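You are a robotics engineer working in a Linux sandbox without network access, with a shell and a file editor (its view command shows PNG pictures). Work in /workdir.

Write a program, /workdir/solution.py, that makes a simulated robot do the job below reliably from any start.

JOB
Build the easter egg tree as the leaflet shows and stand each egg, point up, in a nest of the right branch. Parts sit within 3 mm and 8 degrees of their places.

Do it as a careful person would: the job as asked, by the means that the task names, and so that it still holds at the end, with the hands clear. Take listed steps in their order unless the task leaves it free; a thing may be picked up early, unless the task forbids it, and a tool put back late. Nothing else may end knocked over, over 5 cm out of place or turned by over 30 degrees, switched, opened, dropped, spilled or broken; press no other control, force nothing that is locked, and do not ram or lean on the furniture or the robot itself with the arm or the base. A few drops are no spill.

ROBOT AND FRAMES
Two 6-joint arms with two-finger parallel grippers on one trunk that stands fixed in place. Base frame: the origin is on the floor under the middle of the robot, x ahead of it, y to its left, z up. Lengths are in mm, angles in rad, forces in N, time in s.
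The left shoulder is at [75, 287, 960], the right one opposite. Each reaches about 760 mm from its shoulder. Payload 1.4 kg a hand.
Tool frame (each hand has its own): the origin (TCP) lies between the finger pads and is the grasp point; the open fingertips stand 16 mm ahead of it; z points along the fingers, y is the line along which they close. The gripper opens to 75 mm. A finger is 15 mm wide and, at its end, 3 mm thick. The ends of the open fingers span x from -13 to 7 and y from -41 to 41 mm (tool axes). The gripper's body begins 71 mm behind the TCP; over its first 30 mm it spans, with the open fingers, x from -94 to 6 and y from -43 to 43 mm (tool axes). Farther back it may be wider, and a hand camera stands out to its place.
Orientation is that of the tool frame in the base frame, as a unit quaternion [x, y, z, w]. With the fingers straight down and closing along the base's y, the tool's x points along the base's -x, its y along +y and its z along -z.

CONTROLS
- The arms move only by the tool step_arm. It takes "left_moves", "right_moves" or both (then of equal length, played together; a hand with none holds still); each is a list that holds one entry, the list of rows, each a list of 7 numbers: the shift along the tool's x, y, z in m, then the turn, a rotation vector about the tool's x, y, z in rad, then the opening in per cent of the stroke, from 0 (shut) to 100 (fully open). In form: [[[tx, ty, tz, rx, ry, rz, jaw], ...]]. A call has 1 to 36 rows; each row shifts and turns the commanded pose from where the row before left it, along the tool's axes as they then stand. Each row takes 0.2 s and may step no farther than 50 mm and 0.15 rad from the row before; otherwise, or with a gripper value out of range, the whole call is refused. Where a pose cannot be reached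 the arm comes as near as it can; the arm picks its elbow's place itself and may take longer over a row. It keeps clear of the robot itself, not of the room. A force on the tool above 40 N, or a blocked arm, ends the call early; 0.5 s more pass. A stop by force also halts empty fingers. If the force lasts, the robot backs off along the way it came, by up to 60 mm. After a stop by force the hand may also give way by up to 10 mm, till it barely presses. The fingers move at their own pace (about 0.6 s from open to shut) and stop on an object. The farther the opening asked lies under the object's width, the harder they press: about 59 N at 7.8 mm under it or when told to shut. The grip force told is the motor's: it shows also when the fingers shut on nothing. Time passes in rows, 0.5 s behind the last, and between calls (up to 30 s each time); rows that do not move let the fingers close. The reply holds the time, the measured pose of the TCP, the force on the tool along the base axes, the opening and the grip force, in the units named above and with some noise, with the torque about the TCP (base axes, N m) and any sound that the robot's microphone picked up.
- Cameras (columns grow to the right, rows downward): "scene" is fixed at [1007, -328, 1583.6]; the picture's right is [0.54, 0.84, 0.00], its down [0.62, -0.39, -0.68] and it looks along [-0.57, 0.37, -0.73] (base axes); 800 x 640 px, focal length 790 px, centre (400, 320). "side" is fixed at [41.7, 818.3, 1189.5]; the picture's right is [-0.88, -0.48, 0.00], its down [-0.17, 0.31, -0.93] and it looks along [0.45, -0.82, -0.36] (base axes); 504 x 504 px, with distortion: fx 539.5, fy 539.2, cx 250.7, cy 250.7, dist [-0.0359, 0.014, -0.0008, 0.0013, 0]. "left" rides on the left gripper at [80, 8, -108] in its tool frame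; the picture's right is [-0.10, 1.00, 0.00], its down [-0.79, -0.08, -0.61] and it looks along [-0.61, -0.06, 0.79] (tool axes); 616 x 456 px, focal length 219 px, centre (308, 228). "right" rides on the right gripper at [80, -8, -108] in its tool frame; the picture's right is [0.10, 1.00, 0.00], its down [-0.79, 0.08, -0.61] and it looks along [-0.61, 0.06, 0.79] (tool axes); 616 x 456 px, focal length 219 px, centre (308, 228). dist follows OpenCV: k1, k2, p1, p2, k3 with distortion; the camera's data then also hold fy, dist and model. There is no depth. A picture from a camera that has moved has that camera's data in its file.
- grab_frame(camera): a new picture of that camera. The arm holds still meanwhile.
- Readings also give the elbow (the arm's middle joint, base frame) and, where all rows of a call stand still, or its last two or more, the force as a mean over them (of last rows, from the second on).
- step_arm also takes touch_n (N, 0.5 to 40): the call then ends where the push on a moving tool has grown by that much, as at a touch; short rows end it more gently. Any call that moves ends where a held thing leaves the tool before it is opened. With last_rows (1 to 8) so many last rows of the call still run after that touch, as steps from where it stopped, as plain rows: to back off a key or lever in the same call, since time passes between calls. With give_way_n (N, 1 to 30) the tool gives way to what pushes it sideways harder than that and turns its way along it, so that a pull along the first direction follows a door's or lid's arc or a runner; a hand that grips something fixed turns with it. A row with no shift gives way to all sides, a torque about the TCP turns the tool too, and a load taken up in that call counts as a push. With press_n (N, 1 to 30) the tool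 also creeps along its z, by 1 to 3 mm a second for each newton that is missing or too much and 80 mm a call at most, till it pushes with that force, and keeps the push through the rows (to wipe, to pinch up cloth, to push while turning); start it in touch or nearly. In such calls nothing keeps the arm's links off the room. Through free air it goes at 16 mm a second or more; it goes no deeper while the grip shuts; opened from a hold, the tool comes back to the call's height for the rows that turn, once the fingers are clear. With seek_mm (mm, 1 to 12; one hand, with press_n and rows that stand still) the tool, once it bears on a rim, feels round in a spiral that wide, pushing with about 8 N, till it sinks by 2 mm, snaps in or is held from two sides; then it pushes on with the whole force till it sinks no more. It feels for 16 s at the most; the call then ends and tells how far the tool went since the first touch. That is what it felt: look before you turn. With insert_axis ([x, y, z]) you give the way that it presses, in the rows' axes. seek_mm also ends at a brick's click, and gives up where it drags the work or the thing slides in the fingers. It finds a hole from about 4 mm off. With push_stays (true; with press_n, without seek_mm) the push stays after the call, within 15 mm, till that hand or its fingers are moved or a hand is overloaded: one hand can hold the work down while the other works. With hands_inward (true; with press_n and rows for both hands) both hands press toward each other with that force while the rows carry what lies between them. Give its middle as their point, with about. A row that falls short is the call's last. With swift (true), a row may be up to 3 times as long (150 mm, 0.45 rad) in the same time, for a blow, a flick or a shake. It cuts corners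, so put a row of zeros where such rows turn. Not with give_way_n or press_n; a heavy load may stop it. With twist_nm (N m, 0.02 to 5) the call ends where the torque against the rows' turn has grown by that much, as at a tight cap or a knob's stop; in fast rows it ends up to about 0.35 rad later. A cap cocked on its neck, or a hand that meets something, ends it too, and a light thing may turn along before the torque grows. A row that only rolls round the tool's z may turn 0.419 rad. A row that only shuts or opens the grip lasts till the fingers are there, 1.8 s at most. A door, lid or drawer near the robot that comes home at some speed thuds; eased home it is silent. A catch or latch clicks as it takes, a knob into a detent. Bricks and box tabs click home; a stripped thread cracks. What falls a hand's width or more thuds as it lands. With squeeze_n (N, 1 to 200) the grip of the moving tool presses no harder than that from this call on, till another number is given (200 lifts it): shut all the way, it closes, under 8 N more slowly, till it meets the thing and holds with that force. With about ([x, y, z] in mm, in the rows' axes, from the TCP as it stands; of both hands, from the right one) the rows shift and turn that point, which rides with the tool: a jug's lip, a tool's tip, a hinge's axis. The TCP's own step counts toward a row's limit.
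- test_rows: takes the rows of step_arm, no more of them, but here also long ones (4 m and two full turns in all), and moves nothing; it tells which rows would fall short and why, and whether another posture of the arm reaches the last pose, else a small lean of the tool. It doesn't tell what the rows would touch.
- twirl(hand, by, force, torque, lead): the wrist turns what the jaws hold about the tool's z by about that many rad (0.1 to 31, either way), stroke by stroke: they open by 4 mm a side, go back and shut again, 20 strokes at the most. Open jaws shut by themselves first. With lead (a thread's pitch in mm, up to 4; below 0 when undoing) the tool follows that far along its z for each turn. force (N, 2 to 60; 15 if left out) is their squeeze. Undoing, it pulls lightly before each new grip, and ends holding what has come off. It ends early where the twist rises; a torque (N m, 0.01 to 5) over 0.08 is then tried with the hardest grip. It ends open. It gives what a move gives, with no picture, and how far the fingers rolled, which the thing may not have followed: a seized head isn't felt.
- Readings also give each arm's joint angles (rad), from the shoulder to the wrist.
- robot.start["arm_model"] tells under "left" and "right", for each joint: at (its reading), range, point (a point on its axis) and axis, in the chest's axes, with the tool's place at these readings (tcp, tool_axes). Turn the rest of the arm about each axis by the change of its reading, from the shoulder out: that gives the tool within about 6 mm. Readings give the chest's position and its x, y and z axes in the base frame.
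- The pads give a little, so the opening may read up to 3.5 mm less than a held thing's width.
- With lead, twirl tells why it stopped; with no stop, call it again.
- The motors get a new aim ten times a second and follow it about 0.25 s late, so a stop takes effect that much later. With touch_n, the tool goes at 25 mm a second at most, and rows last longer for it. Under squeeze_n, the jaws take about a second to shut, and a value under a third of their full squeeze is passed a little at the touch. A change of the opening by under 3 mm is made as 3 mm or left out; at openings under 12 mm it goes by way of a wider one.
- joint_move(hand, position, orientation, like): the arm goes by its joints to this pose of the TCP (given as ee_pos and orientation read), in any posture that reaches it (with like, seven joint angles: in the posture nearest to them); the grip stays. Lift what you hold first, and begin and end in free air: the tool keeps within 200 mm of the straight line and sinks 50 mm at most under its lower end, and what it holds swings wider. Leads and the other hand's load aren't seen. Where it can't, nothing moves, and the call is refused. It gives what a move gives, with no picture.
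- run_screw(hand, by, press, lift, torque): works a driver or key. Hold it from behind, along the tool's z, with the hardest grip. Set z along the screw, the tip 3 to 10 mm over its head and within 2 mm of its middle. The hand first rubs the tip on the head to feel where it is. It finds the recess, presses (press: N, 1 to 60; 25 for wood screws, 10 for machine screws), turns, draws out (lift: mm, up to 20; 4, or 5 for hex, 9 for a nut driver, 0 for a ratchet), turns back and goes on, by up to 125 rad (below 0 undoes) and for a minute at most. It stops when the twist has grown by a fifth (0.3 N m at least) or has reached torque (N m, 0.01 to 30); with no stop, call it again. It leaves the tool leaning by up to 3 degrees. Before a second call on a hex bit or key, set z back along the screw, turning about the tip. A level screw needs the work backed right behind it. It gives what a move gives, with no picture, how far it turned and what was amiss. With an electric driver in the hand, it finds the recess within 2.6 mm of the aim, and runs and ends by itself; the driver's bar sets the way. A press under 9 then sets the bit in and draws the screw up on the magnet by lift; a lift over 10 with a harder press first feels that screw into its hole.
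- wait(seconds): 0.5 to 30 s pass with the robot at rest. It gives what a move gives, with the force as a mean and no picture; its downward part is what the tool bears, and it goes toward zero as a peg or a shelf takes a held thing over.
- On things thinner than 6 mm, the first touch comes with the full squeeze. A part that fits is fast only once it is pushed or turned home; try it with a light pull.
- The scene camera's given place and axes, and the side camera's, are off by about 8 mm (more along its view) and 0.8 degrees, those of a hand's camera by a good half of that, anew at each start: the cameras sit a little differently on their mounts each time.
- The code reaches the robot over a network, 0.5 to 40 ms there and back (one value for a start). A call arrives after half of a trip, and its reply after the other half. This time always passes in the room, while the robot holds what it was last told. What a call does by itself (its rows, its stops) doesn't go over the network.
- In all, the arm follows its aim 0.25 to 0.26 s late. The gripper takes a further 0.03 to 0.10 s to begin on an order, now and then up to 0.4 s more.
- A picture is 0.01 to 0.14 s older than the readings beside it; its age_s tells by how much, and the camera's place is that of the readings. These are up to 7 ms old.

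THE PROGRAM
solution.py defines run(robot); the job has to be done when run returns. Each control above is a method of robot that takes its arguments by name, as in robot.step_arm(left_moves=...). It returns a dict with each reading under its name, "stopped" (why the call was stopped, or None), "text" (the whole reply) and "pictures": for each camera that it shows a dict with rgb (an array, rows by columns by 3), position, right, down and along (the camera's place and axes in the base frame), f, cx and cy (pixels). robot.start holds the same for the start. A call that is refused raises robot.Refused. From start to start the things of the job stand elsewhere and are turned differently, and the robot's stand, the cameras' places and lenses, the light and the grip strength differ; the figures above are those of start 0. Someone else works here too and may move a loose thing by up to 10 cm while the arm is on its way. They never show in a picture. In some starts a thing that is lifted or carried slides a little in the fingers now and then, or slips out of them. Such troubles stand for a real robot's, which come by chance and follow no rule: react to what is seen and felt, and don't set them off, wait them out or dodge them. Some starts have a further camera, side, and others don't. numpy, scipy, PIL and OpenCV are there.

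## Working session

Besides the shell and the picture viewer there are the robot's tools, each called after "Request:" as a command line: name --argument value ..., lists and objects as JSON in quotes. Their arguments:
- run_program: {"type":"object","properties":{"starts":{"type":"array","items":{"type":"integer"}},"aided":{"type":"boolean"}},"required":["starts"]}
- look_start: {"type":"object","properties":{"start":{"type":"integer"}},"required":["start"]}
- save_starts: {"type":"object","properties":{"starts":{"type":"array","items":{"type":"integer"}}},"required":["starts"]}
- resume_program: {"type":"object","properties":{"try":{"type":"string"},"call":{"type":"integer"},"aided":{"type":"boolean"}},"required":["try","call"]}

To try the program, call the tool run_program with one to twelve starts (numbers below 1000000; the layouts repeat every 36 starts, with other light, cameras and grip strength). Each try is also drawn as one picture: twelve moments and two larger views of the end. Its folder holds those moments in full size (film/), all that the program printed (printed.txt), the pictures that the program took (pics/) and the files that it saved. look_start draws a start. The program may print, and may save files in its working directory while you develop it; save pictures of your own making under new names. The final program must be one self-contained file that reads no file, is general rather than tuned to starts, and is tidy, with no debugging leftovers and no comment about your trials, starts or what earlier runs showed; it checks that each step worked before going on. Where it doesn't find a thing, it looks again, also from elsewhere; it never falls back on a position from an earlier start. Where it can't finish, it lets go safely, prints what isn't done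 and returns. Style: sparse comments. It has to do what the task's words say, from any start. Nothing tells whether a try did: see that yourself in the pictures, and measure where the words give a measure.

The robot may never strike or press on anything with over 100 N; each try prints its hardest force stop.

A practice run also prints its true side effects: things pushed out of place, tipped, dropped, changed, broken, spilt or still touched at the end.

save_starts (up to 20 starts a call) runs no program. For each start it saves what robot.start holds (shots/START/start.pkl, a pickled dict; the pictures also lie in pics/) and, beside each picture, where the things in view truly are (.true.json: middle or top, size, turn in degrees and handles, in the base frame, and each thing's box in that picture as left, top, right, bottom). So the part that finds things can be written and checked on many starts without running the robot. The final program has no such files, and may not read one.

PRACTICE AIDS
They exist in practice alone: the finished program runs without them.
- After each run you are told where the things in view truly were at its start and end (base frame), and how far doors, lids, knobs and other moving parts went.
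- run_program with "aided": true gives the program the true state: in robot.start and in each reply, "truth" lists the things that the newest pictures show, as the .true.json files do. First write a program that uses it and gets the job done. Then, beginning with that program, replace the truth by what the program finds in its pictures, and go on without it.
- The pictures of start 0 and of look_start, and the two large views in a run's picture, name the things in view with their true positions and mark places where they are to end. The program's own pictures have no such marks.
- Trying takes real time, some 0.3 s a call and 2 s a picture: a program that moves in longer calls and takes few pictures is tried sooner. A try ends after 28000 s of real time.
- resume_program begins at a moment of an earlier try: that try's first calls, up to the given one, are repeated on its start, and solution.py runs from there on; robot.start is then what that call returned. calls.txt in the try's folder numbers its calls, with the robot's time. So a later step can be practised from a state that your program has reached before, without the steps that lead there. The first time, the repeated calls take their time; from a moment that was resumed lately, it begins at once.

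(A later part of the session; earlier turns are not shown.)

```bash
cd /workdir && cat src/d_arm.py src/e_plan.py
```

```text
# ---------------------------------------------------------------- arms

class Mishap(Exception):
    """A step did not go as it should."""


UPPER, FORE, WRIST, BEND, TCP = 264.0, 252.24, 74.0, 0.24017, np.array([44.0, 0.0, 166.3])
LOWEST = np.array([-2.3, -1.45, 0.44, -1.47, -1.47, -1.97])
HIGHEST = np.array([2.3, 1.97, 2.95, 1.47, 1.47, 1.97])
PLAY = np.array([3.0, 1.0, 0.7, 0.8, 2.0, 1.3]) / 1000
STROKE, SQUEEZE = 75.0, 20


def links(q):
    """The middles of the shoulder, the elbow and both wrist joints, from the arm's foot."""
    pitch = np.cumsum(q[1:4]) - (0, BEND, 0)
    out = 20 + np.r_[0, np.cumsum((UPPER, FORE, WRIST) * np.sin(pitch))]
    return np.c_[out * np.cos(q[0]), out * np.sin(q[0]), np.r_[0, np.cumsum((UPPER, FORE, WRIST) * np.cos(pitch))]]


def forward(q):
    R = turn(2, q[0]) @ turn(1, q[1] + q[2] + q[3]) @ turn(0, q[4]) @ turn(2, q[5])
    return pose(links(q)[3] + R @ TCP, R)


def inverse(T):
    wrist = T[:3, 3] - T[:3, :3] @ TCP
    swing = np.arctan2(wrist[1], wrist[0])
    M = turn(2, swing).T @ T[:3, :3]
    pitch = np.arctan2(M[0, 2], M[2, 2]) % (2 * np.pi)
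    out, up = np.hypot(wrist[0], wrist[1]) - 20 - WRIST * np.sin(pitch), wrist[2] - WRIST * np.cos(pitch)
    bend = np.arccos(np.clip((out ** 2 + up ** 2 - UPPER ** 2 - FORE ** 2) / (2 * UPPER * FORE), -1, 1))
    lift = np.arctan2(out, up) - np.arctan2(FORE * np.sin(bend), UPPER + FORE * np.cos(bend))
    return np.array([swing, lift, bend + BEND, pitch - lift - bend - BEND,
                     -np.arcsin(np.clip(M[1, 2], -1, 1)), np.arctan2(M[1, 0], M[1, 1])])


def load(q):
    """Roughly, the weight's lever on each joint."""
    levers = 0.62 * np.sin(np.cumsum(q[1:4]))
    return np.r_[0, np.cumsum(levers[::-1])[::-1], 0.4 * np.sin(q[4]) * np.cos(q[1:4].sum()), 0]


def slopes(f, x):
    """How the pose f(x) moves, in its own axes, with each element of x."""
    back = inv(f(x))
    return np.array([twist(back @ f(x + d)) for d in 1e-5 * np.eye(len(x))]).T / 1e-5


@cache
def hand_balls(opening):
    """Balls (x, y, z, radius) that fill out the hand, in the tool's axes."""
    z = np.array([15.5, 9, 1, -8, -18, -28, -38, -49, -60])
    backs, thicks = np.interp(-z, (-16, 11, 37, 60), (-7, -26, -47, -92)), np.interp(-z, (-16, 11, 37, 60), (3, 7, 17, 24))
    balls = [(x, side * (opening / 2 + y), c, np.interp(-c, (0, 60), (0, 4)))
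             for c, back, thick in zip(z, backs, thicks) for x in np.linspace(back, 6.5, int((6.5 - back) / 11) + 2)
             for side in (-1, 1) for y in (0, thick)]
    balls += [(x, y, -79, 10) for x in np.linspace(-86, -2, 7) for y in np.linspace(-35, 35, 6)]
    balls += [(-44, 0, c, 32) for c in (-105, -125, -145, -170)] + [(-82, 0, -98, 17)]
    return np.array(balls + [(x, 0, -120, 13) for x in range(-5, 75, 15)] + [(86, y, -116, 17) for y in (-7, 7)])


class Arm:
    """One arm: its readings, a running estimate of how they differ from the truth, and its moves."""

    def __init__(self, robot, name):
        self.robot, self.name, self.sign = robot, name, 1 if name == 'right' else -1
        self.foot = pose((60, -300 * self.sign, 960))
        self.read(robot.start)
        self.command, self.jaw, self.side, self.held = self.told, STROKE, np.zeros(6), None
        self.lag = np.array([(-7, -28, -22, -19, -13, -13), (6, 22, 16, 16, 11, 12)]) / 1000
        picture = robot.start['pictures'].get(name) or robot.grab_frame(camera=name)['pictures'][name]
        axes = Rotation.from_matrix(np.c_[picture['right'], picture['down'], picture['along']]).as_matrix()
        self.mount = inv(self.told) @ pose(picture['position'], axes)
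        # Joint offsets, joint sag, the foot's pose and the camera mount's pose.
        self.bias = np.zeros(24)
        self.doubt = np.diag(np.r_[0.015, 0.02, 0.02, 0.05, 0.04, 0.04, [0.012] * 6,
                                   np.repeat([8, 0.012, 3.5, 0.008], 3)] ** 2)
        self.eye, self.tone = Body(np.eye(4)), None
        self.hand = Thing('hand', inv(self.mount), (4, 4, 4, 0.3, 0.3, 0.3), self.eye)
        self.predict()
        self.home = self.joints(pose((340, -250 * self.sign, 970), downward(0, 5 * DEG)))
        self.park = self.joints(pose((280, -460 * self.sign, 970), downward(-0.5 * self.sign, 0)))

    def read(self, reply):
        self.reply, self.opening = reply, reply[self.name + '_grip_width']
        self.told = pose(reply[self.name + '_ee_pos'], Rotation.from_quat(reply[self.name + '_orientation']).as_matrix())
        j = reply[self.name + '_joint angles']
        q = np.array([self.sign * j[0], j[1], j[3], j[4], self.sign * (j[5] - np.pi / 2), self.sign * j[6]])
        scale = np.repeat([10, 1400], 3)
        J, off = slopes(forward, q) * scale[:, None], twist(inv(self.foot @ forward(q)) @ self.told) * scale
        self.q = q + np.linalg.solve(J.T @ J + 1e6 * np.eye(6), J.T @ off)

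    def eye_at(self, q, side, bias):
        true = q + bias[:6] + bias[6:12] * load(q) - PLAY * side
        return self.foot @ screw(bias[12:18]) @ forward(true) @ self.mount @ screw(bias[18:])

    def predict(self):
        self.eye.local = self.expected = self.eye_at(self.q, self.side, self.bias)
        self.H = slopes(lambda bias: self.eye_at(self.q, self.side, bias), self.bias)
        self.eye.cov = self.spread = self.H @ self.doubt @ self.H.T + np.diag(np.repeat([0.1, 3e-4], 3) ** 2)
        self.before = self.foot @ screw(self.bias[12:18])
        self.after = self.mount @ screw(self.bias[18:]) @ self.hand.local
        self.hand.solids = hand_shape(self.opening)

    def learn(self):
        """Take the camera's pose as fitted to a picture into the estimate."""
        seen, cov = self.eye.local, self.eye.cov
        gain = self.doubt @ self.H.T @ np.linalg.inv(self.spread)
        for _ in range(2):
            self.bias = self.bias + gain @ twist(inv(self.eye_at(self.q, self.side, self.bias)) @ seen)
        self.doubt = self.doubt - gain @ (self.spread - cov) @ gain.T
        self.predict()

    def tool(self, q, side=0):
        return self.before @ forward(q + self.bias[:6] + self.bias[6:12] * load(q) - PLAY * side) @ self.after

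    def joints(self, T, side=0):
        """The readings at which the tool is truly at T, or None if it cannot get there."""
        q = inverse(inv(self.before) @ T @ inv(self.after)) - self.bias[:6] + PLAY * side
        q = q - self.bias[6:12] * load(q)
        return q if (q > LOWEST).all() and (q < HIGHEST).all() and q[2] + self.bias[2] > 0.3 else None

    def balls(self, q, hand):
        """Balls that fill out the arm at q, with the given ones in its hand."""
        joints = apply(self.foot, links(q))
        motor = joints[3] - turn(2, q[0]) @ turn(1, q[1:4].sum()) @ (62, 0, 0)
        limbs = np.concatenate([np.linspace(a, b, n) for a, b, n in zip(joints, joints[1:], (5, 7, 2))] + [[motor]])[2:]
        return np.r_[np.c_[apply(self.tool(q), hand[:, :3]), hand[:, 3]], np.c_[limbs, np.full(len(limbs), 42)]]

    def send(self, aims, rest, **options):
        """Command the joint angles one after the other, then hold still for `rest` rows."""
        rows, jaw = [], float(np.clip(self.jaw / STROKE * 100, 0, 100))
        for aim in aims:
            goal = self.foot @ forward(aim)
            whole = twist(inv(self.command) @ goal)
            for left in range(int(max(np.linalg.norm(whole[:3]) / 48, np.linalg.norm(whole[3:]) / 0.145)) + 1, 0, -1):
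                d = twist(inv(self.command) @ goal) / left
                self.command = self.command @ screw(d)
                rows.append([*map(float, d[:3] / 1000), *map(float, d[3:]), jaw])
        rows += [[0, 0, 0, 0, 0, 0, jaw]] * rest
        start = self.q
        for i in range(0, len(rows), 36):
            reply = self.robot.step_arm(**{self.name + '_moves': [rows[i:i + 36]]}, **options)
            trouble = reply['stopped'] or next((key for key in reply if 'out of reach' in key), None)
            self.read(reply)
            if trouble:
                self.restart()
                break
        self.doubt[:6, :6] += np.eye(6) * (0.004 ** 2 * np.linalg.norm(self.q - start) + 0.0003 ** 2)
        self.predict()
        if trouble:
            raise Mishap(f'the {self.name} arm stopped: {trouble}')

    def restart(self):
        """After a stop, make the commanded pose a known one again."""
        self.command = shifted(self.told, UP * 3)
        try:
            self.robot.joint_move(hand=self.name, position=self.command[:3, 3].tolist(), like=list(self.reply[self.name + '_joint angles']),
                                  orientation=Rotation.from_matrix(self.command[:3, :3]).as_quat().tolist())
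        except self.robot.Refused:
            self.command = self.told
        self.read(self.robot.wait(seconds=0.5))

    def follow(self, route, pace=42, ease=False):
        """Go through the joint angles of the route, at `pace` mm a row, commanding ahead by the joints' friction.

        With ease, the commands end in the middle of the friction, where no joint creeps on.
        """
        aims, q, run = [], self.q, np.zeros(6)
        for goal in route:
            d = twist(inv(forward(q)) @ forward(goal))
            count = int(max(np.linalg.norm(d[:3]) / pace, np.linalg.norm(d[3:]) / 0.12, abs(goal - q).max() / 0.15)) + 1
            step = (goal - q) / count
            for _ in range(count):
                q, run = q + step, np.where(step * run > 0, run + step, step)
                self.side = np.clip(self.side + step / 0.003, -1, 1)
                aims.append(q + self.lag.mean(0) + self.side * (self.lag[1] - self.lag[0]) / 2)
        pushed = aims[-1]
        self.send(aims + ([pushed, pushed, q + self.lag.mean(0)] if ease else []), 0 if ease else 2)
        for i in np.flatnonzero((abs(run) > 0.009) & (abs(self.q - q) < 0.02)):
            self.lag[int(run[i] > 0), i] += 0.4 * (q[i] - self.q[i])

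    def line(self, T, pace=14):
        """Take the tool straight to T."""
        start = self.hand.T
        d = twist(inv(start) @ T)
        count = int(np.linalg.norm(d[:3]) / 25) + 1
        route = [self.joints(start @ screw(d * (k + 1) / count)) for k in range(count)]
        if route[-1] is None:
            raise Mishap(f'the {self.name} arm cannot reach')
        self.follow([q for q in route if q is not None], pace)

    def run_up(self, away):
        """A small step in all joints, enough to free each from its friction, that moves the tool about by `away`."""
        J = self.hand.T[:3, :3] @ slopes(self.tool, self.q)[:3]
        least, plain = np.array([9, 20, 16, 16, 15, 15]) / 1000, np.linalg.pinv(J) @ away
        steps = [signs * np.maximum(least, signs * plain) for signs in map(np.array, product((-1, 1), repeat=6))]
        return min((step for step in steps if step[1] < 0), key=lambda step: np.linalg.norm(J @ step - away))

    def hit(self, T, away):
        """Back off and come to T, so that every joint ends moving and lands alike each time."""
        back = self.run_up(away)
        q = self.joints(T, -np.sign(back))
        if q is None:
            raise Mishap(f'the {self.name} arm cannot reach')
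        self.follow([q + back, q + back, q + back / 2, q], 40, ease=True)

    def dip(self, angle):
        """Lower the arm by the shoulder alone; friction holds the other joints where they are."""
        aim = self.q + self.lag.mean(0)
        aim[1] = self.q[1] + self.lag[1, 1]
        self.side[1] = 1
        self.send([aim + np.eye(6)[1] * angle * k / 3 for k in (1, 2, 3)], 2)

    def grip(self, opening):
        self.jaw = opening
        self.send([], 1 if opening else 3, squeeze_n=SQUEEZE)


# ---------------------------------------------------------------- planning

CEILING, LEVERS = 1040, np.array([450, 450, 330, 220, 160, 90])
FINGER = np.array([(6.5, 16), (-7, 16), (-26, -11)])


def downward(swing, tilt):
    """The fingers pointing down, then tilted about their closing line (below 0: the camera goes low) and swung round."""
    return turn(2, swing) @ np.diag([-1.0, 1, -1]) @ turn(1, tilt)


def apart(a, b):
    return cdist(a[:, :3], b[:, :3]) - a[:, 3:] - b[:, 3]


class Room:
    """What is in the way: the solids of some things, and some balls."""

    def __init__(self, things, balls=np.zeros((0, 4))):
        placed = [(thing.T, solid) for thing in things for solid in thing.solids]
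        self.bounds = np.array([[*apply(T, solid.centre), solid.radius] for T, solid in placed])
        self.planes, self.balls = [solid.planes @ inv(T) for T, solid in placed], balls

    def gap(self, balls, least=25.0):
        near = apart(self.bounds, balls) < least
        for i in np.flatnonzero(near.any(1)):
            some, planes = balls[near[i]], self.planes[i]
            least = min(least, ((some[:, :3] @ planes[:, :3].T + planes[:, 3]).max(1) - some[:, 3]).min())
        return apart(self.balls, balls).min(initial=least)


def surroundings(board):
    """The table, the leaflet's stand behind the board, the robot's own platform and the layer that loose parts lie in."""
    def fixture(points, parent):
        thing = Thing('fixture', np.eye(4), np.ones(6))
        thing.parent, thing.solids = parent, [Solid(points, 'grip', UNSEEN)]
        return thing

    return (fixture(box((-260, 600), (-900, 900), (-60, -12)), board),
            fixture(slab([(195, -12), (330, 255), (600, 255), (600, -12)], 450), board),
            fixture(box((-300, 188), (-418, 418), (808, 884)), None),
            fixture(box((-230, 200), (-550, 550), (0, 58)), board))


def part_balls(kind, T):
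    return np.c_[apply(T, skin(kind)[0][::2]), np.ones(len(skin(kind)[0][::2]))]


def grasps(kind, T, ways):
    """Ways to hold a part that rests at T, in families that come to the same where it may be set down in `ways` turns.

    A hold gives the tool's pose in the part's axes, the point and width between the pads, and a roll for picking.
    """
    lying, rolls, families = lean(T) > 0.8, (0,), {}
    swings, tilts = np.arange(0, 360, 360 / max(ways, 24)) * DEG, range(-90, 36, 10 if ways < 30 else 5)
    if kind in REACH:
        height, clear, width, swings, rolls = 7, 2.5, 24.6, (0, np.pi), (0, -6, 6, -11, 11)
    elif kind == 'bird':
        height, clear, width, swings = (50.5, 0, 57, (np.pi / 2, -np.pi / 2)) if lying else (14, 3.5, 27, (0, np.pi))
    else:
        height, clear, width = (21, 6, 27) if kind == 'trunk piece' else (24.5, 14.5, 42)
        if lying:
            swings = np.arctan2(T[2, 1], T[2, 0]) + np.array([0, np.pi])
    if lying:
        tilts = [sign * tilt for sign in (-1, 1) for tilt in (35, 42, 48, 55, 62, 75, 90, 105, 120)]
    points = apply(T, np.concatenate([solid.points for solid in SHAPES[kind]]))
    above = apply(T, (0, 0, height))[2] - points[:, 2].min()
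    for swing, tilt, roll in product(swings, tilts, rolls):
        R, depth = downward(swing, tilt * DEG), 3
        for M, spare in ((T[:3, :3] @ R, above - 2.5 - abs(roll) * DEG * 20), (R, height - clear)):
            if M[2, 2] < -0.45:
                depth = max(depth, ((-FINGER @ M[2, ::2]).max() - spare) / -M[2, 2])
        grasp = SimpleNamespace(T=pose(UP * height - R[:, 2] * min(depth, 14), R), point=UP * height, width=width, roll=roll * DEG)
        families.setdefault((tilt, round(grasp.T[2, 3], 1), round(swing / DEG + 0.01) % (360 // ways)), []).append(grasp)
    return list(families.values())


def rolled(T, grasp):
    """The tool's pose for picking a part that rests at T."""
    return T @ pose(grasp.point) @ pose(R=turn(0, grasp.roll)) @ pose(-grasp.point) @ grasp.T


def strain(q):
    """A cost for postures near the ends of the joints' ranges."""
    return np.inf if q is None else (np.maximum(0.2 - np.minimum(q - LOWEST, HIGHEST - q), 0) ** 2).sum() * 60


class Rater:
    """Rates the tool's poses at a place and straight above it, by the arm's posture and the room round the hand."""

    def __init__(self, things, supports):
        self.room, self.floor, self.known = Room([thing for thing in things if thing not in supports]), Room(supports), {}

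    def __call__(self, arm, T, opening, lift, least=0):
        key = arm, opening, lift, (np.rint(T[:3] * [50, 50, 50, 2] + 0.01) + 0.0).tobytes()
            self.known[key] = self.rate(arm, T, hand_balls(opening), lift, least)

    def rate(self, arm, T, hand, lift, least):
        postures, cost = [arm.joints(shifted(T, UP * up)) for up in (0, lift)], 0
        if postures[0] is None or postures[1] is None:
            return np.inf
        for q in (*postures, np.mean(postures, 0)):
            balls = arm.balls(q, hand)
            gap = min(self.room.gap(balls, 14), self.floor.gap(balls[balls[:, 3] > 5], 14))
            if gap < least + 3 or self.floor.gap(balls, 0) < least:
                return np.inf
            cost = max(cost, strain(q) + ((14 - gap) / 4) ** 2 + q[4] ** 2 / 2)
        over = arm.joints(shifted(T, UP * (lift + 40)))
        roofed = over is not None and self.room.gap(arm.balls(over, hand), 8) < 8
        return cost + 5 * roofed + (T[2, 0] + 0.2) ** 2 * 2 + max(q[0] * arm.sign, 0)


def route(arm, goal, room, hand, effort):
    """Joint angles, one a row, that take the arm to the goal well clear of the room but for both ends; or None."""
    rng, ends = np.random.default_rng(0), [(arm.tool(q)[:3, 3], room.gap(arm.balls(q, hand))) for q in (arm.q, goal)]

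    def free(q):
        balls = arm.balls(q, hand)
        margin = min([20] + [gap - 1 + 0.15 * max(np.linalg.norm(arm.tool(q)[:3, 3] - p) - 35, 0) for p, gap in ends])
        return balls[0, 2] < CEILING and room.gap(balls, margin) >= margin

    def between(a, b, step):
        return np.linspace(a, b, int(np.linalg.norm(arm.balls(a, hand) - arm.balls(b, hand), axis=1).max() / step) + 2)[1:]

    def grow(tree, aim):
        """Lengthen the tree's nearest path toward the aim as far as it is free."""
        path = min(tree, key=lambda path: np.linalg.norm((path[-1] - aim) * LEVERS))
        way = list(takewhile(free, between(path[-1], aim, 8)))
        if way:
            tree.append(path + way[-1:])
        return way and way[-1]

    trees, aim = ([[arm.q]], [[goal]]), goal
    for turn_no in range(effort):
        near, far = trees[turn_no % 2], trees[1 - turn_no % 2]
        reached = [] if aim is None else grow(near, aim)
        if len(reached) and np.array_equal(grow(far, reached), reached):
            break
        if rng.random() < 0.6:
            step = rng.normal(size=3) * rng.choice([10, 40]) + UP * rng.choice([20, 70])
            aim = arm.joints(shifted(arm.tool(far[rng.integers(len(far))][-1]), step))
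        else:
            aim = np.clip(rng.dirichlet([1, 1, 1]) @ [arm.q, goal, arm.home] + rng.normal(size=6) * 0.3, LOWEST, HIGHEST)
    else:
        return None
    corners = trees[0][-1] + trees[1][-1][::-1]
    marks, q, rows = [q for a, b in zip(corners, corners[1:]) for q in between(a, b, 30)], arm.q, []
    while marks:
        k = next((k for k in range(len(marks) - 1, 0, -1) if all(map(free, between(q, marks[k], 8)[::-1]))), 0)
        spent = 0
        for q in between(q, marks[k], 4):
            spent += 4 / np.clip(1.6 * room.gap(arm.balls(q, hand)), 8, 40)
            if spent >= 0.9:
                rows, spent = rows + [q], 0
        marks, rows = marks[k + 1:], rows + [q]
    return rows


def vantages(arm, target, worth):
    """Postures with the target in the camera's view, the best first: near, and with a line of sight of high worth."""
    found = []
    for bearing, out, up, aside, tilt in product(range(0, 360, 30), (70, 120, 180, 260), (40, 90, 150), (0, -35, 35, -70, 70), (0, -20, -40)):
        T = pose(target + turn(2, bearing * DEG) @ (-out, 0, up), downward((bearing + aside) * DEG, tilt * DEG))
        camera = T @ arm.mount
        x, y, z = apply(inv(camera), target)
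        if abs(x) < 0.95 * z and -0.7 * z < y < 0.45 * z and T[2, 3] < 1030:
            q, ray = arm.joints(T), target - camera[:3, 3]
            if strain(q) < 1:
                found.append(((worth(unit(ray)) if worth else 1) * 200 / max(np.linalg.norm(ray), 190) - 0.06 * np.linalg.norm(q - arm.q), q))
    return [q for _, q in sorted(found, key=lambda pair: -pair[0])]
```

```bash
cd /workdir && cat src/f_job.py; cat dev/hooks.py; cat dev/dry.py
```

```text
# ---------------------------------------------------------------- the job

BOARD_LEVEL, NEST_FLOOR = 752.0, 4.0
STACK = ['trunk piece', 'long branch', 'trunk piece', 'middle branch', 'trunk piece', 'short branch', 'bird']
EGGS = {'red egg': 'long branch', 'blue egg': 'middle branch', 'yellow egg': 'short branch'}
PARTS = ['foot', *REACH, *EGGS, *EGGS, 'trunk piece', 'trunk piece', 'trunk piece', 'bird']
SYMMETRY = {'trunk piece': 4, 'bird': 1, **dict.fromkeys(REACH, 2)}
PEGS = {'peg': (FOOT_TOP, 42.0), 'trunk piece': (TRUNK_TOP, 62.0)}
HOVER, SLACK = 30, 10


def opening_for(grasp):
    return min(grasp.width + 18, STROKE)


def middle(part):
    return apply(part.T, skin(part.kind)[0].mean(0))


class Site:
    """Where a part is to sit: a pose on a base, which the part enters from `depth` above, in any of `ways` turns."""

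    def __init__(self, base, local, depth, ways, supports):
        self.base, self.local, self.depth, self.ways, self.supports = base, local, depth, ways, supports
        self.lift = depth + (9 if base.kind in REACH else 22)

    def at(self, way=0, up=0):
        return self.base.T @ self.local @ upright(UP * up, way * 2 * np.pi / self.ways)


class Job:
    def __init__(self, robot):
        self.robot, self.arms = robot, [Arm(robot, 'left'), Arm(robot, 'right')]
        self.board = Thing('board', upright((450, 0, BOARD_LEVEL)), np.ones(6))
        self.table, self.leaflet, self.platform, self.layer = surroundings(self.board)
        self.parts, self.tree, self.rings, self.views, self.searching = [], [], [], [], True

    @property
    def things(self):
        return [self.board, self.platform] + self.parts + [arm.hand for arm in self.arms]

    def other(self, arm):
        return self.arms[arm is self.arms[0]]

    def holder(self):
        return next((arm for arm in self.arms if arm.held), None)

    def loose(self, kind):
        return [part for part in self.parts if part.kind == kind and part not in self.tree]

    # Looking

    def snap(self, arms):
        self.views = [View(self.robot.grab_frame(camera=arm.name)['pictures'][arm.name], arm.eye) for arm in arms]
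        return self.views

    def look(self, arms):
        """Fit the cameras, the hands and the parts to new pictures. Returns how well each thing is borne out."""
        still = [self.board] + [part for part in self.parts if not any(part is arm.held for arm in self.arms)]
        for arm, view in zip(arms, self.snap(arms)):
            arm.tone = view.balance(self.things, arm.tone)
            for reaches in ((12, 6), (30, 20, 12, 6)):
                refine([view], self.things, [arm.eye], reaches, still)
                if np.mean((view.last.weight > 0.05) & (abs(view.last.miss) < 1.5)) > 0.45:
                    break
                arm.predict()
            arm.eye.cov, arm.eye.rest = arm.spread, arm.expected
        for part in self.parts:
            part.loosen((0.2, 0.2, 0.03, 0.03, 0.03, 0.3 * (part.kind not in EGGS)))
        wanted = self.parts + [arm.hand for arm in arms]
        seen = refine(self.views, self.things, [arm.eye for arm in arms] + wanted, (7, 4, 2.5, 1.5), [self.board] + wanted)
        for arm in arms:
            arm.learn()
        return seen

    def spots(self, near=None, within=150):
        """Points on the board and on the table round it where a part may rest."""
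        cells = np.mgrid[-220:171:4, -540:541:4].reshape(2, -1).T
        spots = apply(self.board.T, np.c_[cells, np.where((abs(cells) < (150, 370)).all(1), 0, -12)])
        return spots if near is None else spots[np.linalg.norm(spots[:, :2] - near[:2], axis=1) < within]

    def missing(self):
        return list((Counter(PARTS) - Counter(part.kind for part in self.parts)).elements())

    def search(self, arms, spots):
        """Seek the missing parts in the newest pictures."""
        for kind in self.missing():
            part = find(self.views, self.things, kind, spots)
            if part:
                self.parts.append(part)
                if kind == 'foot':
                    self.tree = [part, Thing('peg', upright(part.T[:3, 3], heading(self.board.T)), (1, 1, 0.3, 0.1, 0.1, 5), part)]
                    self.parts.append(self.tree[1])
                refine(self.views, self.things, [arm.eye for arm in arms] + self.parts, (5, 3, 1.5))

    def survey(self):
        for arm in self.arms:
            arm.follow([arm.home])
        told = np.array([arm.eye.T[:3, 3] for arm in self.arms])
        for arm, view in zip(self.arms, self.snap(self.arms)):
            T, arm.tone = find_board(view, BOARD_LEVEL)
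            if arm is self.arms[0]:
                self.board.local = T
            arm.eye.local = self.board.T @ inv(T) @ arm.eye.T
            arm.eye.loosen((15, 15, 0, 0, 0, 2))
            view.balance(self.things, arm.tone)
            refine([view], self.things, [arm.eye], (30, 20, 12, 6, 3, 2), [self.board])
            arm.tone = view.balance(self.things, arm.tone)
            refine([view], self.things, [arm.hand], (16, 10, 5, 2), [arm.hand])
        # Lay the scene where both cameras are nearest to their readings.
        seen = np.array([arm.eye.T[:3, 3] for arm in self.arms])
        yaw = np.angle(complex(*(told[0] - told[1])[:2]) / complex(*(seen[0] - seen[1])[:2]))
        shift = upright(told.mean(0) * (1, 1, 0), yaw) @ pose(-seen.mean(0) * (1, 1, 0))
        for body in [self.board] + [arm.eye for arm in self.arms]:
            body.local = shift @ body.local
        self.search(self.arms, self.spots())
        for arm in self.arms:
            arm.learn()

    def examine(self, target, worth=None):
        """Look at a place from near by, with the arm on its side if it can. Returns the arms that looked."""
        for arm in sorted(self.arms, key=lambda arm: np.linalg.norm(arm.foot[:3, 3] - target)):
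            if not arm.held and self.watch(arm, target, worth):
                self.look([arm])
                return [arm]
        return []

    def check_bird(self):
        """The bird is easily mistaken: it counts as found once a look at its side has shown its wing."""
        for bird in self.loose('bird'):
            if not bird.checked:
                side, place = bird.T[:3, 1], middle(bird)
                arms = self.examine(place, lambda ray: abs(ray @ side))
                if arms:
                    self.parts.remove(bird)
                    self.search(arms, self.spots(place, 70))
                for bird in self.loose('bird'):
                    bird.checked = shows_wing(self.views, bird)

    def seek(self, kinds):
        """Look from one place after another, keeping above all loose parts, until those of these kinds are known."""
        self.searching = True
        places = [(-70, -270), (-70, -100), (0, -400), (0, 225), (0, 0), (80, -250), (-150, -130), (0, 400)]
        for x, y in places * 2:
            self.check_bird()
            self.parts = [part for part in self.parts if part.kind != 'bird' or part.checked]
            if not set(kinds) & set(self.missing()):
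                break
            arms = self.examine(apply(self.board.T, (x, y, 20)))
            if arms:
                self.search(arms, self.spots())
        self.searching = False

    # Moving

    def load(self, arm):
        hand = hand_balls(max(arm.opening, arm.jaw))
        return np.r_[hand, part_balls(arm.held.kind, inv(arm.hand.T) @ arm.held.T)] if arm.held else hand

    def obstacles(self, but):
        return [self.board, self.table, self.leaflet, self.platform] + [part for part in self.parts if part is not but]

    def room(self, arm, more=np.zeros((0, 4))):
        other = self.other(arm)
        balls = np.r_[other.balls(other.q, self.load(other)), more] + (0, 0, 0, 12)
        return Room(self.obstacles(arm.held) + [self.layer] * self.searching, balls)

    def travel(self, arm, goal):
        """Go to a posture by a free way, with the other arm parked if it bars it."""
        if goal is None:
            raise Mishap(f'the {arm.name} arm cannot reach')
        other, hand = self.other(arm), self.load(arm)
        barred = apart(self.room(arm).balls, arm.balls(goal, hand)).min() < 15
        way = None if barred else route(arm, goal, self.room(arm), hand, 200)
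        if way is None and abs(other.q - other.park).max() > 0.1:
            aside = route(other, other.park, self.room(other), self.load(other), 1500)
            if aside:
                other.follow(aside)
        way = way or route(arm, goal, self.room(arm), hand, 1500)
        if way is None:
            raise Mishap(f'no free way for the {arm.name} arm')
        arm.follow(way)

    def watch(self, arm, target, worth=None, keep_off=np.zeros((0, 4))):
        """Bring the arm's camera to a place with a clear view of the target."""
        room, hand, tries = self.room(arm, keep_off), self.load(arm), 0
        points = target + np.array(box((-12, 12), (-12, 12), (-10, 14)))
        for q in vantages(arm, target, worth):
            if room.gap(arm.balls(q, hand)) < 22:
                continue
            fingers = Thing('hand', arm.tool(q), np.ones(6))
            fingers.solids, eye = arm.hand.solids, (fingers.T @ arm.mount)[:3, 3]
            depth = cast(self.parts + [self.platform, self.other(arm).hand, fingers], eye, unit(points - eye))[0]
            if (depth < np.linalg.norm(points - eye, axis=1) - 45).sum() > 1:
                continue
            way, tries = route(arm, q, self.room(arm), hand, 150), tries + 1
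            if way:
                arm.follow(way)
            if way or tries == 4:
                return bool(way)
        return False

    # Choosing holds

    def best_move(self, kind, start, site, picking, placing):
        """The easiest hold that takes a part from the pose `start` to the site, and its pose there."""
        best, goals = SimpleNamespace(cost=np.inf), [site.at(way) for way in range(site.ways)]
        for arm, family in product(self.arms, grasps(kind, start, site.ways)):
            tools = [goal @ family[0].T for goal in goals]
            costs = [placing(arm, tool, family[0].width + SLACK, site.lift) for tool in tools]
            for grasp in family if min(costs) < best.cost else ():
                cost = min(costs) + picking(arm, rolled(start, grasp), opening_for(grasp), HOVER) + (grasp.roll / 0.15) ** 2
                if cost < best.cost:
                    best = SimpleNamespace(cost=cost, arm=arm, grasp=grasp, site=site, end=tools[np.argmin(costs)] @ inv(grasp.T))
        return best

    def nests(self, kind):
        """The empty nests for eggs of this kind, the farthest first."""
        branch = next(part for part in self.tree if part.kind == EGGS[kind])
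        sites = [Site(branch, pose((side * REACH[branch.kind], 0, NEST_FLOOR)), NEST_TOP - NEST_FLOOR, 72, [branch]) for side in (-1, 1)]
        taken = [part.T[:3, 3] for part in self.parts if part.kind == kind and part.parent is branch]
        sites = [site for site in sites if not any(np.linalg.norm(site.at()[:3, 3] - p) < 20 for p in taken)]
        return sorted(sites, key=lambda site: -site.at()[0, 3])

    def stands(self, part, lying, near):
        """Free places to put a part down and take a new hold, the nearest first."""
        rest, yaws = np.eye(4), (0, 90) if part.kind in REACH else (0, 90, 180, 270) if part.kind == 'bird' else (0,)
        if lying:
            rest, yaws = upright((0, 0, 0), -np.arctan2(part.T[1, 2], part.T[0, 2])) @ pose(R=part.T[:3, :3]), range(0, 360, 45)
            points = apply(rest, skin(part.kind)[0])
            rest = shifted(rest, -np.r_[points.mean(0)[:2], points[:, 2].min()])
        in_ring = part.kind in EGGS and not lying
        places = self.rings if in_ring else [(x, y, 0) for x in (-100, -30, 40, 105) for y in range(-330, 331, 55)]
        room, found = Room([thing for thing in self.parts if thing is not part]), []
        for p, yaw in product(sorted(places, key=lambda p: np.linalg.norm(apply(self.board.T, p) - near)), yaws):
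            local = upright(p, yaw * DEG) @ rest
            on_board = part_balls(part.kind, local)[:, :3]
            ringed = not in_ring and self.rings and cdist(self.rings, on_board).min() < 35
            if (abs(on_board[:, :2]) < (140, 360)).all() and not ringed and room.gap(part_balls(part.kind, self.board.T @ local)) > 14:
                ways = 1 if lying or part.kind == 'bird' else 2 if part.kind in REACH else 24
                found.append(Site(self.board, local, 8 * in_ring, ways, []))
        return found

    def rater(self, part, supports):
        return Rater(self.obstacles(part), [self.board, self.table, *supports])

    def plan(self, part, site):
        """The next move of a part toward its site: straight there, or to where a better hold can be taken."""
        @cache
        def rater(*supports):
            return self.rater(part, supports)

        def move(start, supports, goal):
            return self.best_move(part.kind, start, goal, rater(*supports), rater(*goal.supports))

        under, halfway = part.chain()[1:], (part.T[:3, 3] + site.base.T[:3, 3]) / 2
        best, stands = move(part.T, under, site), self.stands(part, False, halfway)
        nests = [nest for nest in self.nests(part.kind) if not np.allclose(nest.local, site.local)] if part.kind in EGGS else []
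        for stand in nests + stands[:12]:
            if best.cost < 7:
                return best
            first = move(part.T, under, stand)
            if first.cost + 3 < best.cost:
                first.cost += 3 + move(first.end, stand.supports, site).cost
                best = min(best, first, key=lambda option: option.cost)
        for stand in self.stands(part, True, halfway)[:48] if lean(part.T) > 0.8 else ():
            if best.cost < 18:
                break
            first = move(part.T, under, stand)
            if first.cost + 10 < best.cost:
                first.cost += 10 + min(move(first.end, [], goal).cost for goal in stands[:12:3])
                best = min(best, first, key=lambda option: option.cost)
        return best

    # Handling

    def pick(self, part, move):
        arm, grasp, start = move.arm, move.grasp, part.T
        planned, lying, arm.jaw = rolled(start, grasp), lean(start) > 0.8, opening_for(grasp)
        self.travel(arm, arm.joints(shifted(planned, UP * HOVER)))
        part.loosen((3, 3, 0, 0, 0, 0 if part.kind in EGGS and not lying else 5))
        if self.look([arm])[part][1] < (0.3 if part.kind == 'bird' else 0.45):
            self.parts.remove(part)
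            self.search([arm], self.spots(start[:3, 3]))
            raise Mishap(f'the {part.kind} is not where it was')
        if part.kind == 'trunk piece':
            fit_spin(self.views, self.things, part, (1, 1, 0.3, 10, 10, 10) if lying else (1, 1, 0.1, 0.3, 0.3, 10))
            if abs(heading(inv(start) @ part.T)) > 12 * DEG and not part.checked:
                part.checked = True
                raise Mishap('the peg is turned otherwise than it seemed')
< truncated lines 293-321 >
..."
        arm, part = arms[0], arms[0].held
        part.loosen(np.array([1, 1, 1.5, 1.7, 1.7, 1.7]) * slip)
        rest = part.local
        if self.look(arms)[part][1] < (0.35 if part.kind == 'bird' else 0.55):
            tool, fits = arm.hand.T, []
            for drop, angle in product((0, 6, 14), (0, -12, 12, -28, 28)):
                T = shifted(tool @ pose(R=turn(1, angle * DEG)) @ inv(tool) @ arm.eye.T @ rest, -UP * drop)
                fits.append(fit_alone(self.views, self.things, part, T, (3, 3, 4, 6, 6, 6), (8, 4, 2, 1.5)))
            _, part.local, part.cov = max(fits, key=lambda fit: fit[0])

    def entry_miss(self, arm, tip):
        """How far beside the tip the shoulder alone would bring the held part's socket; its height; the shoulder's way."""
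        mouth = arm.held.T[:3, 3]
        arc = np.cross(arm.before[:3, :3] @ turn(2, arm.q[0])[:, 1], mouth - apply(arm.foot, links(arm.q)[0]))
        height = mouth[2] - tip[2, 3]
        return abs((mouth - arc * height / arc[2] - tip[:3, 3]) @ tip[:3, :2]).max(), height, arc / arc[2], -arc[2]

    def enter(self, arms, site, way):
        """Line the held part's socket up with the peg and lower it over the tip, trying round about if it stands on it."""
        arm = arms[0]
        for offset in [(0, 0), (0, 0), (0.8, 0.8), (-0.8, -0.8), (0.8, -0.8), (-0.8, 0.8)]:
            def tip():
                return site.at(way, site.depth) @ pose((*offset, 0))

            for attempt in range(14):
                arm.hit(self.tool_for(arm, shifted(tip(), 3 * self.entry_miss(arm, tip())[2])), UP * 9)
                if self.entry_miss(arm, tip())[0] < 0.6 + 0.04 * attempt or attempt % 5 == 4:
                    self.track(arms, 0.1)
                    if self.entry_miss(arm, tip())[0] < 0.45 + 0.03 * attempt:
                        break
            _, height, _, lever = self.entry_miss(arm, tip())
            arm.dip((height + 5) / lever)
            for _ in range(2):
                if self.entry_miss(arm, tip())[1] < -2.5:
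                    return
                arm.line(self.tool_for(arm, shifted(tip(), -7 * UP)), 5)
            if self.entry_miss(arm, tip())[1] < -2.5:
                return
            arm.line(self.tool_for(arm, shifted(tip(), 10 * UP)))
            self.track(arms, 0.7)
        raise Mishap(f'the {arm.held.kind} does not go on to the peg')

    def easiest_way(self, arm, site):
        rate = self.rater(arm.held, site.supports)
        return min((rate(arm, self.tool_for(arm, site.at(way)), round(arm.opening + SLACK), site.lift, -3), way) for way in range(site.ways))

    def put(self, arm, site):
        """Seat the held part in the site and let go. Returns whether it sits there."""
        part, other, arms = arm.held, self.other(arm), [arm]
        cost, way = self.easiest_way(arm, site)
        if not np.isfinite(cost):
            raise Mishap(f'the {part.kind} is held awkwardly')
        tool = self.tool_for(arm, site.at(way))
        self.travel(arm, arm.joints(shifted(tool, UP * site.lift)))
        if site.base is not self.board:
            target = site.at(way, site.depth)[:3, 3]
            across = unit((target - arm.eye.T[:3, 3]) * (1, 1, 0))
            if self.watch(other, target, lambda ray: np.linalg.norm(np.cross(ray, across)), arm.balls(arm.joints(tool), self.load(arm))):
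                arms.append(other)
        self.track(arms, 1.5)
        if site.base.kind in PEGS:
            arm.line(self.tool_for(arm, site.at(way, site.depth + 10)))
            self.track(arms, 0.3)
            self.enter(arms, site, way)
        elif site.depth:
            arm.line(self.tool_for(arm, site.at(way, site.depth)))
            self.track(arms, 0.3)
            for _ in range(4):
                arm.hit(self.tool_for(arm, site.at(way, 5)), UP * 8)
                if np.linalg.norm((part.T - site.at(way))[:2, 3]) < 1.2:
                    break
        for extra in (0.5, 0, -1.5):
            arm.line(self.tool_for(arm, site.at(way, extra)), 8)
            self.track(arms, 0.7)
            if (part.T - site.at(way))[2, 3] < 2:
                break
        arm.grip(arm.opening + SLACK)
        arm.held, goal = None, site.at(way)
        part.put(pose(np.r_[part.T[:2, 3], goal[2, 3]], goal[:3, :3]), (1, 1, 1.5, 2, 2, 3), None if site.base is self.board else site.base)
        arm.line(shifted(arm.hand.T, UP * site.lift))
        count, share = self.look(arms)[part]
        off = inv(site.at(way)) @ part.T
        print(part.kind, 'placed', np.round(off[:3, 3], 1), np.round(rotvec(off[:3, :3]) / DEG, 1), count, round(share, 2))
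        return True

    def fill(self, kind, site):
        for _ in range(10):
            try:
                arm, goal = self.holder(), site
                if not arm:
                    self.seek([kind])
                    if not self.loose(kind):
                        raise Mishap(f'the {kind} is not to be found')
                    move, part = min(((self.plan(part, site), part) for part in self.loose(kind)), key=lambda pair: pair[0].cost)
                    if not np.isfinite(move.cost):
                        raise Mishap(f'no hold takes the {kind} to its place')
                    self.pick(part, move)
                    arm, goal = move.arm, move.site
                part = arm.held
                if self.put(arm, goal) and goal is site:
                    self.tree.append(part)
                    return
            except Mishap as trouble:
                print(trouble)
                arm = self.holder()
                if arm and arm.opening < 8:
                    self.parts.remove(arm.held)
                    arm.held = None
        raise Mishap(f'the {kind} is not in its place')

    def next_site(self, kind):
        owner = [part for part in self.tree if part.kind in PEGS][-1]
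        seat = PEGS[owner.kind][0] + BAR_TOP * (self.tree[-1] is not owner)
        square = heading(inv(owner.T) @ self.board.T)
        yaw = square - wrap(square, np.pi / 2) + np.clip(wrap(square, np.pi / 2), -2 * DEG, 2 * DEG)
        yaw += np.pi / 2 * (kind in ('long branch', 'short branch'))
        return Site(owner, upright(UP * seat, yaw), PEGS[owner.kind][1] - seat, SYMMETRY[kind], self.tree[-2:])

    def build(self):
        self.survey()
        self.seek(PARTS)
        for kind in STACK:
            self.fill(kind, self.next_site(kind))
        for kind in EGGS:
            for _ in range(2):
                self.fill(kind, self.nests(kind)[0])
        for arm in self.arms:
            self.travel(arm, arm.home)


def run(robot):
    try:
        Job(robot).build()
    except Mishap as trouble:
        print('Not done:', trouble)


# ---------------- dev hooks
import pickle as _pk, time as _tm, traceback as _tb
_LOG = open('log.txt', 'w'); _SN = []; _J = [None]; _N = [0, 0]
np.set_printoptions(precision=1, suppress=True, linewidth=220)
def dbg(*a):
    print('[%d %.0fs]' % (_N[0], _T[0]), *a, file=_LOG, flush=True)
_T = [0.0]; _TRUTH = [None]
class _Rob:
    def __init__(s, r): s.r = r; s.start = r.start; s.Refused = r.Refused
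    def __getattr__(s, n):
        f = getattr(s.r, n)
        def g(**k):
            _N[0] += 1
            out = f(**k)
            _T[0] = out.get('time', _T[0])
            if n == 'grab_frame': _N[1] += 1; _TRUTH[0] = out.get('truth')
            if out.get('stopped') or 'sound' in out.get('text', '').lower(): dbg('REPLY', n, out.get('stopped'), [l for l in out['text'].split('\n') if 'sound' in l.lower()])
            return out
        return g
def _state(job):
    bodies = [job.board] + job.parts + [a.hand for a in job.arms] + [a.eye for a in job.arms]
    return dict(bodies=[(getattr(b, 'kind', 'eye'), b.local.copy(), b.cov.copy(), bodies.index(b.parent) if b.parent in bodies else None) for b in bodies],
                tree=[bodies.index(p) for p in job.tree], checked=[getattr(b, 'checked', 0) for b in bodies], rings=list(job.rings), call=_N[0], pic=_N[1],
                arms=[{k: (v.copy() if hasattr(v, 'copy') else v) for k, v in vars(a).items() if k not in ('robot', 'eye', 'hand', 'held')} | dict(held=bodies.index(a.held) if a.held in bodies else None, reply={k: v for k, v in a.reply.items() if k not in ('pictures', 'arm_model', 'truth')}) for a in job.arms])
def _wrap(cls, name, after=None, before=None):
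    f = getattr(cls, name)
    def g(s, *a, **k):
        t = _tm.process_time(); b = before(s, *a, **k) if before else None
        out = f(s, *a, **k)
        if after: after(s, out, b, _tm.process_time() - t, *a, **k)
        return out
    setattr(cls, name, g)
def _pp(T): return '%s lean %.1f hd %.1f' % (T[:3, 3], lean(T) / DEG, heading(T) / DEG)
def _short(k): return ''.join(w[0] for w in k.split()) if ' ' in k else k[:2]
def _look_b(s, arms):
    _SN.append(dict(before=_state(s), arms=[a.name for a in arms])); return [a.eye.T for a in arms], [a.held.local if a.held else None for a in arms]
def _look_a(s, seen, b, t, arms):
    _SN[-1]['after'] = _state(s)
    d = [twist(inv(e) @ a.eye.T) for e, a in zip(b[0], arms)]
    hd = ['held %s %s' % (twist(inv(h) @ a.held.local)[:3], twist(inv(h) @ a.held.local)[3:] / DEG) for h, a in zip(b[1], arms) if h is not None and a.held]
    dbg('look#%d' % (len(_SN) - 1), *['%s %.1fmm %.1fdeg' % (a.name[0], np.linalg.norm(x[:3]), np.linalg.norm(x[3:]) / DEG) for a, x in zip(arms, d)], *hd,
        ' '.join('%s:%d/%.0f' % (_short(k.kind), v[0], v[1] * 100) for k, v in seen.items() if v[0] > 15 and (v[1] < 0.6 or k.parent in [a.eye for a in arms] and k.kind != 'hand')), '%.1fs' % t)
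_wrap(Job, 'look', _look_a, _look_b)
def _search_a(s, out, b, t, *a):
    dbg('search %.1fs' % t, 'missing', s.missing(), '; '.join('%s %s q%.2f' % (_short(p.kind), _pp(inv(s.board.T) @ p.T), getattr(p, 'quality', 0)) for p in s.parts if p not in b))
_wrap(Job, 'search', _search_a, lambda s, *a: list(s.parts))
_wrap(Job, 'survey', lambda s, *a: (dbg('board', _pp(s.board.T), 'hands', [twist(a.mount @ a.hand.local)[:3] for a in s.arms]), _SN.append(dict(after=_state(s), arms=['left', 'right']))))
def _plan_a(s, m, b, t, part, site):
    dbg('plan %.1fs' % t, part.kind, _pp(part.T), 'cost %.1f' % m.cost, *([m.arm.name, 'to', m.site.base.kind, m.end[:3, 3], 'tilt %.0f roll %.0f' % (np.arcsin(m.grasp.T[2, 0]) / DEG, m.grasp.roll / DEG)] if np.isfinite(m.cost) else []))
_wrap(Job, 'plan', _plan_a)
_wrap(Job, 'entry_miss', lambda s, o, b, t, arm, tip: dbg('  miss %.2f h %.1f' % o[:2], np.round((arm.held.T[:3, 3] - o[2] * o[1] - tip[:3, 3])[:2], 2).tolist()) if _tb.extract_stack()[-3].line.startswith(('if self.entry',)) else None)
def _force(a): return np.array(a.reply[a.name + '_contact_force'])
_wrap(Arm, 'line', lambda s, o, b, t, T, *a, **k: dbg('  line', s.name[0], 'err', (s.hand.T - T)[:3, 3], 'F', _force(s)))
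_wrap(Arm, 'hit', lambda s, o, b, t, T, *a, **k: dbg('  hit', s.name[0], 'err', (s.hand.T - T)[:3, 3]))
_wrap(Arm, 'dip', lambda s, o, b, t, *a: dbg('  dip', s.name[0], 'moved', (s.hand.T - b)[:3, 3], 'F', _force(s)), lambda s, *a: s.hand.T)
_wrap(Arm, 'grip', lambda s, o, b, t, *a: dbg('  grip', s.name[0], a, s.opening, s.reply[s.name + '_gripper_force']))
_wrap(Job, 'watch', lambda s, o, b, t, arm, target, *a, **k: dbg('watch %.1fs' % t, arm.name, o, 'eye-target', arm.eye.T[:3, 3] - target))
_wrap(Job, 'travel', lambda s, o, b, t, arm, q, *a, **k: dbg('travel %.1fs' % t, arm.name, 'err', (arm.tool(arm.q) - arm.tool(q))[:3, 3]))
_wrap(Job, '__init__', lambda s, *a: _J.__setitem__(0, s))
_print = print
def print(*a, **k):
    if 'file' not in k: dbg('>>', *a)
    _print(*a, **k)
_run = run
def run(robot):
    try:
        _run(_Rob(robot))
    except Exception:
        dbg(_tb.format_exc()); _print('CRASH', _tb.format_exc()[-300:])
    finally:
        if _J[0]: _SN.append(dict(after=_state(_J[0]), arms=[]))
        _pk.dump(_SN, open('snaps.pkl', 'wb'))
# kinematic dry run with perfect sight
import sys,os,pickle,json,glob,time
os.makedirs('/tmp/dry%d'%os.getpid(),exist_ok=True);os.chdir('/tmp/dry%d'%os.getpid())
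exec(compile(open('/workdir/dev/clean.py').read(),'/workdir/dev/clean.py','exec'))
np.set_printoptions(precision=1,suppress=True,linewidth=200)
def kind_of(n): return n.replace(' easter','').replace('pale work ','').replace('egg tree ','').replace('wooden ','')
def true_pose(o):
    k=kind_of(o['name']);c=np.array(o['centre'])
    if o['tilt']<5: return upright([c[0],c[1],752],0 if k=='board' else (o['yaw']+90*(k=='bird'))*DEG)
    R=turn(2,o['yaw']*DEG)@(turn(1,np.pi/2)@turn(2,.3) if k!='bird' else turn(0,99*DEG))
    if k=='trunk piece' and c[1]>-200 and c[0]<400 and R[0,2]>0: R=turn(2,np.pi)@R
    P=np.concatenate([s.points for s in SHAPES[k]])@R.T
    return pose(c-(P.min(0)+P.max(0))/2,R)
class Mock:
    class Refused(Exception): pass
    def __init__(s,st):
        s.start=pickle.load(open(f'/workdir/shots/{st}/start.pkl','rb'));tr={}
        for f in glob.glob(f'/workdir/shots/{st}/pics/*.true.json'):
            for o in json.load(open(f))['things']: tr[tuple(o['centre'])]=o
        s.tr=list(tr.values());s.t=0;s.calls=0;s.pics=0
class Dry(Job):
    def survey(s):
        for o in s.robot.tr:
            k=kind_of(o['name'])
            if k=='board': s.board.local=true_pose(o)
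            elif k in SHAPES: s.parts.append(Thing(k,true_pose(o),np.ones(6)))
        f=s.loose('foot')[0];s.tree=[f,Thing('peg',upright(f.T[:3,3]),np.ones(6),f)];s.parts.append(s.tree[1]);s.loose('bird')[0].checked=True
        for a in s.arms: a.follow([a.home])
    def look(s,arms):
        s.robot.pics+=len(arms);return {t:(99,1) for t in s.things}
    def plan(s,part,site):
        m=Job.plan(s,part,site);m.goal=site;return m
    def pick(s,part,m):
        W[0]=m.grasp.width
        if VERB or m.cost>12: LOG.append('%s %s c%.0f%s t%.0f r%.0f'%(part.kind.split()[0],m.arm.name[0],m.cost,'*'*(m.site is not m.goal),np.arcsin(m.grasp.T[2,0])/DEG,m.grasp.roll/DEG))
        N[0]+=1
        Job.pick(s,part,m)
    def watch(s,arm,t,*a,**k):
        o=Job.watch(s,arm,t,*a,**k);d=np.linalg.norm(arm.eye.T[:3,3]-t)
        if not o or d>300: LOG.append('watch %s %.0f'%(o,d))
        return o
def fit_spin(*a): pass
W=[0];N=[0];VERB=os.environ.get('V')
def send(s,aims,rest,**o):
    n=0
    for aim in aims:
        w=twist(inv(forward(s.q))@forward(aim));n+=int(max(np.linalg.norm(w[:3])/48,np.linalg.norm(w[3:])/.145))+1
        s.q=np.clip(s.q,aim-s.lag[1],aim-s.lag[0])
    s.robot.t+=.2*(n+rest)+.5;s.robot.calls+=1
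    s.opening=s.jaw if s.jaw else W[0];s.predict()
Arm.send=send
def print(*a):
    if 'placed' not in a: LOG.append('!'+' '.join(map(str,a)))
if __name__=='__main__':
  for st in map(int,sys.argv[1:]):
    LOG=[];N[0]=0;t0=time.time();rb=Mock(st);j=Dry(rb)
    try: j.build()
    except Mishap as e: LOG.append('FAIL '+str(e))
    sys.stdout.write('%d: picks %d sim %.0fs pics %d cpu %.0fs | %s\n'%(st,N[0],rb.t,rb.pics,time.time()-t0,' | '.join(LOG)));sys.stdout.flush()
```

```bash
cd /workdir && sed -n 268,305p src/f_job.py; ls runs; ls dev
```

```text
        for stand in self.stands(part, True, halfway)[:48] if lean(part.T) > 0.8 else ():
            if best.cost < 18:
                break
            first = move(part.T, under, stand)
            if first.cost + 10 < best.cost:
                first.cost += 10 + min(move(first.end, [], goal).cost for goal in stands[:12:3])
                best = min(best, first, key=lambda option: option.cost)
        return best

    # Handling

    def pick(self, part, move):
        arm, grasp, start = move.arm, move.grasp, part.T
        planned, lying, arm.jaw = rolled(start, grasp), lean(start) > 0.8, opening_for(grasp)
        self.travel(arm, arm.joints(shifted(planned, UP * HOVER)))
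        part.loosen((3, 3, 0, 0, 0, 0 if part.kind in EGGS and not lying else 5))
        if self.look([arm])[part][1] < (0.3 if part.kind == 'bird' else 0.45):
            self.parts.remove(part)
            self.search([arm], self.spots(start[:3, 3]))
            raise Mishap(f'the {part.kind} is not where it was')
        if part.kind == 'trunk piece':
            fit_spin(self.views, self.things, part, (1, 1, 0.3, 10, 10, 10) if lying else (1, 1, 0.1, 0.3, 0.3, 10))
            if abs(heading(inv(start) @ part.T)) > 12 * DEG and not part.checked:
                part.checked = True
                raise Mishap('the peg is turned otherwise than it seemed')
        options = [other for family in grasps(part.kind, part.T, move.site.ways) for other in family if other.roll == grasp.roll]
        grasp = min(options, key=lambda other: np.linalg.norm(rolled(part.T, other)[:3, :3] - planned[:3, :3]))
        arm.line(rolled(part.T, grasp))
        for _ in range(4):
            self.look([arm])
            off = rolled(part.T, grasp)[:3, 3] - arm.hand.T[:3, 3]
            if abs(off @ arm.hand.T[:3, 1]) < 1.5 and abs(off[2]) < 1.8 and np.linalg.norm(off) < 3:
                break
            arm.hit(rolled(part.T, grasp), UP * 8)
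        arm.grip(0)
        if not grasp.width - 5 < arm.opening < grasp.width + 4:
            arm.grip(opening_for(grasp))
            raise Mishap(f'no hold on the {part.kind}')
003_start0
004_start13
004_start2
004_start27
004_start4
005_start0
005_start1
005_start3
005_start6
006_start0
007_start0
a.png
b.png
b_shapes_param.py
base0.py
base1.py
cal.py
cams.pkl
cams0.pkl
cams1.pkl
cams2.pkl
clean.py
d1.py
d2.py
d3.py
d4.py
dry.py
expA.py
fk.py
hooks.py
kin.py
leaf.png
lg.py
list.py
m_scene0.png
m_scene1.png
m_scene2.png
mont.py
px.pkl
t1.py
t10.py
t10.txt
t11.py
t12.py
t13.py
t14.py
t15.py
t16.py
t16a.txt
t17.py
t18.py
t19.py
t2.py
t20.py
t21.py
t22.py
t3.py
t4.py
t5.py
t6.py
t7.py
t7.txt
t8.py
t9.py
v0.py
v1.py
v2.py
```

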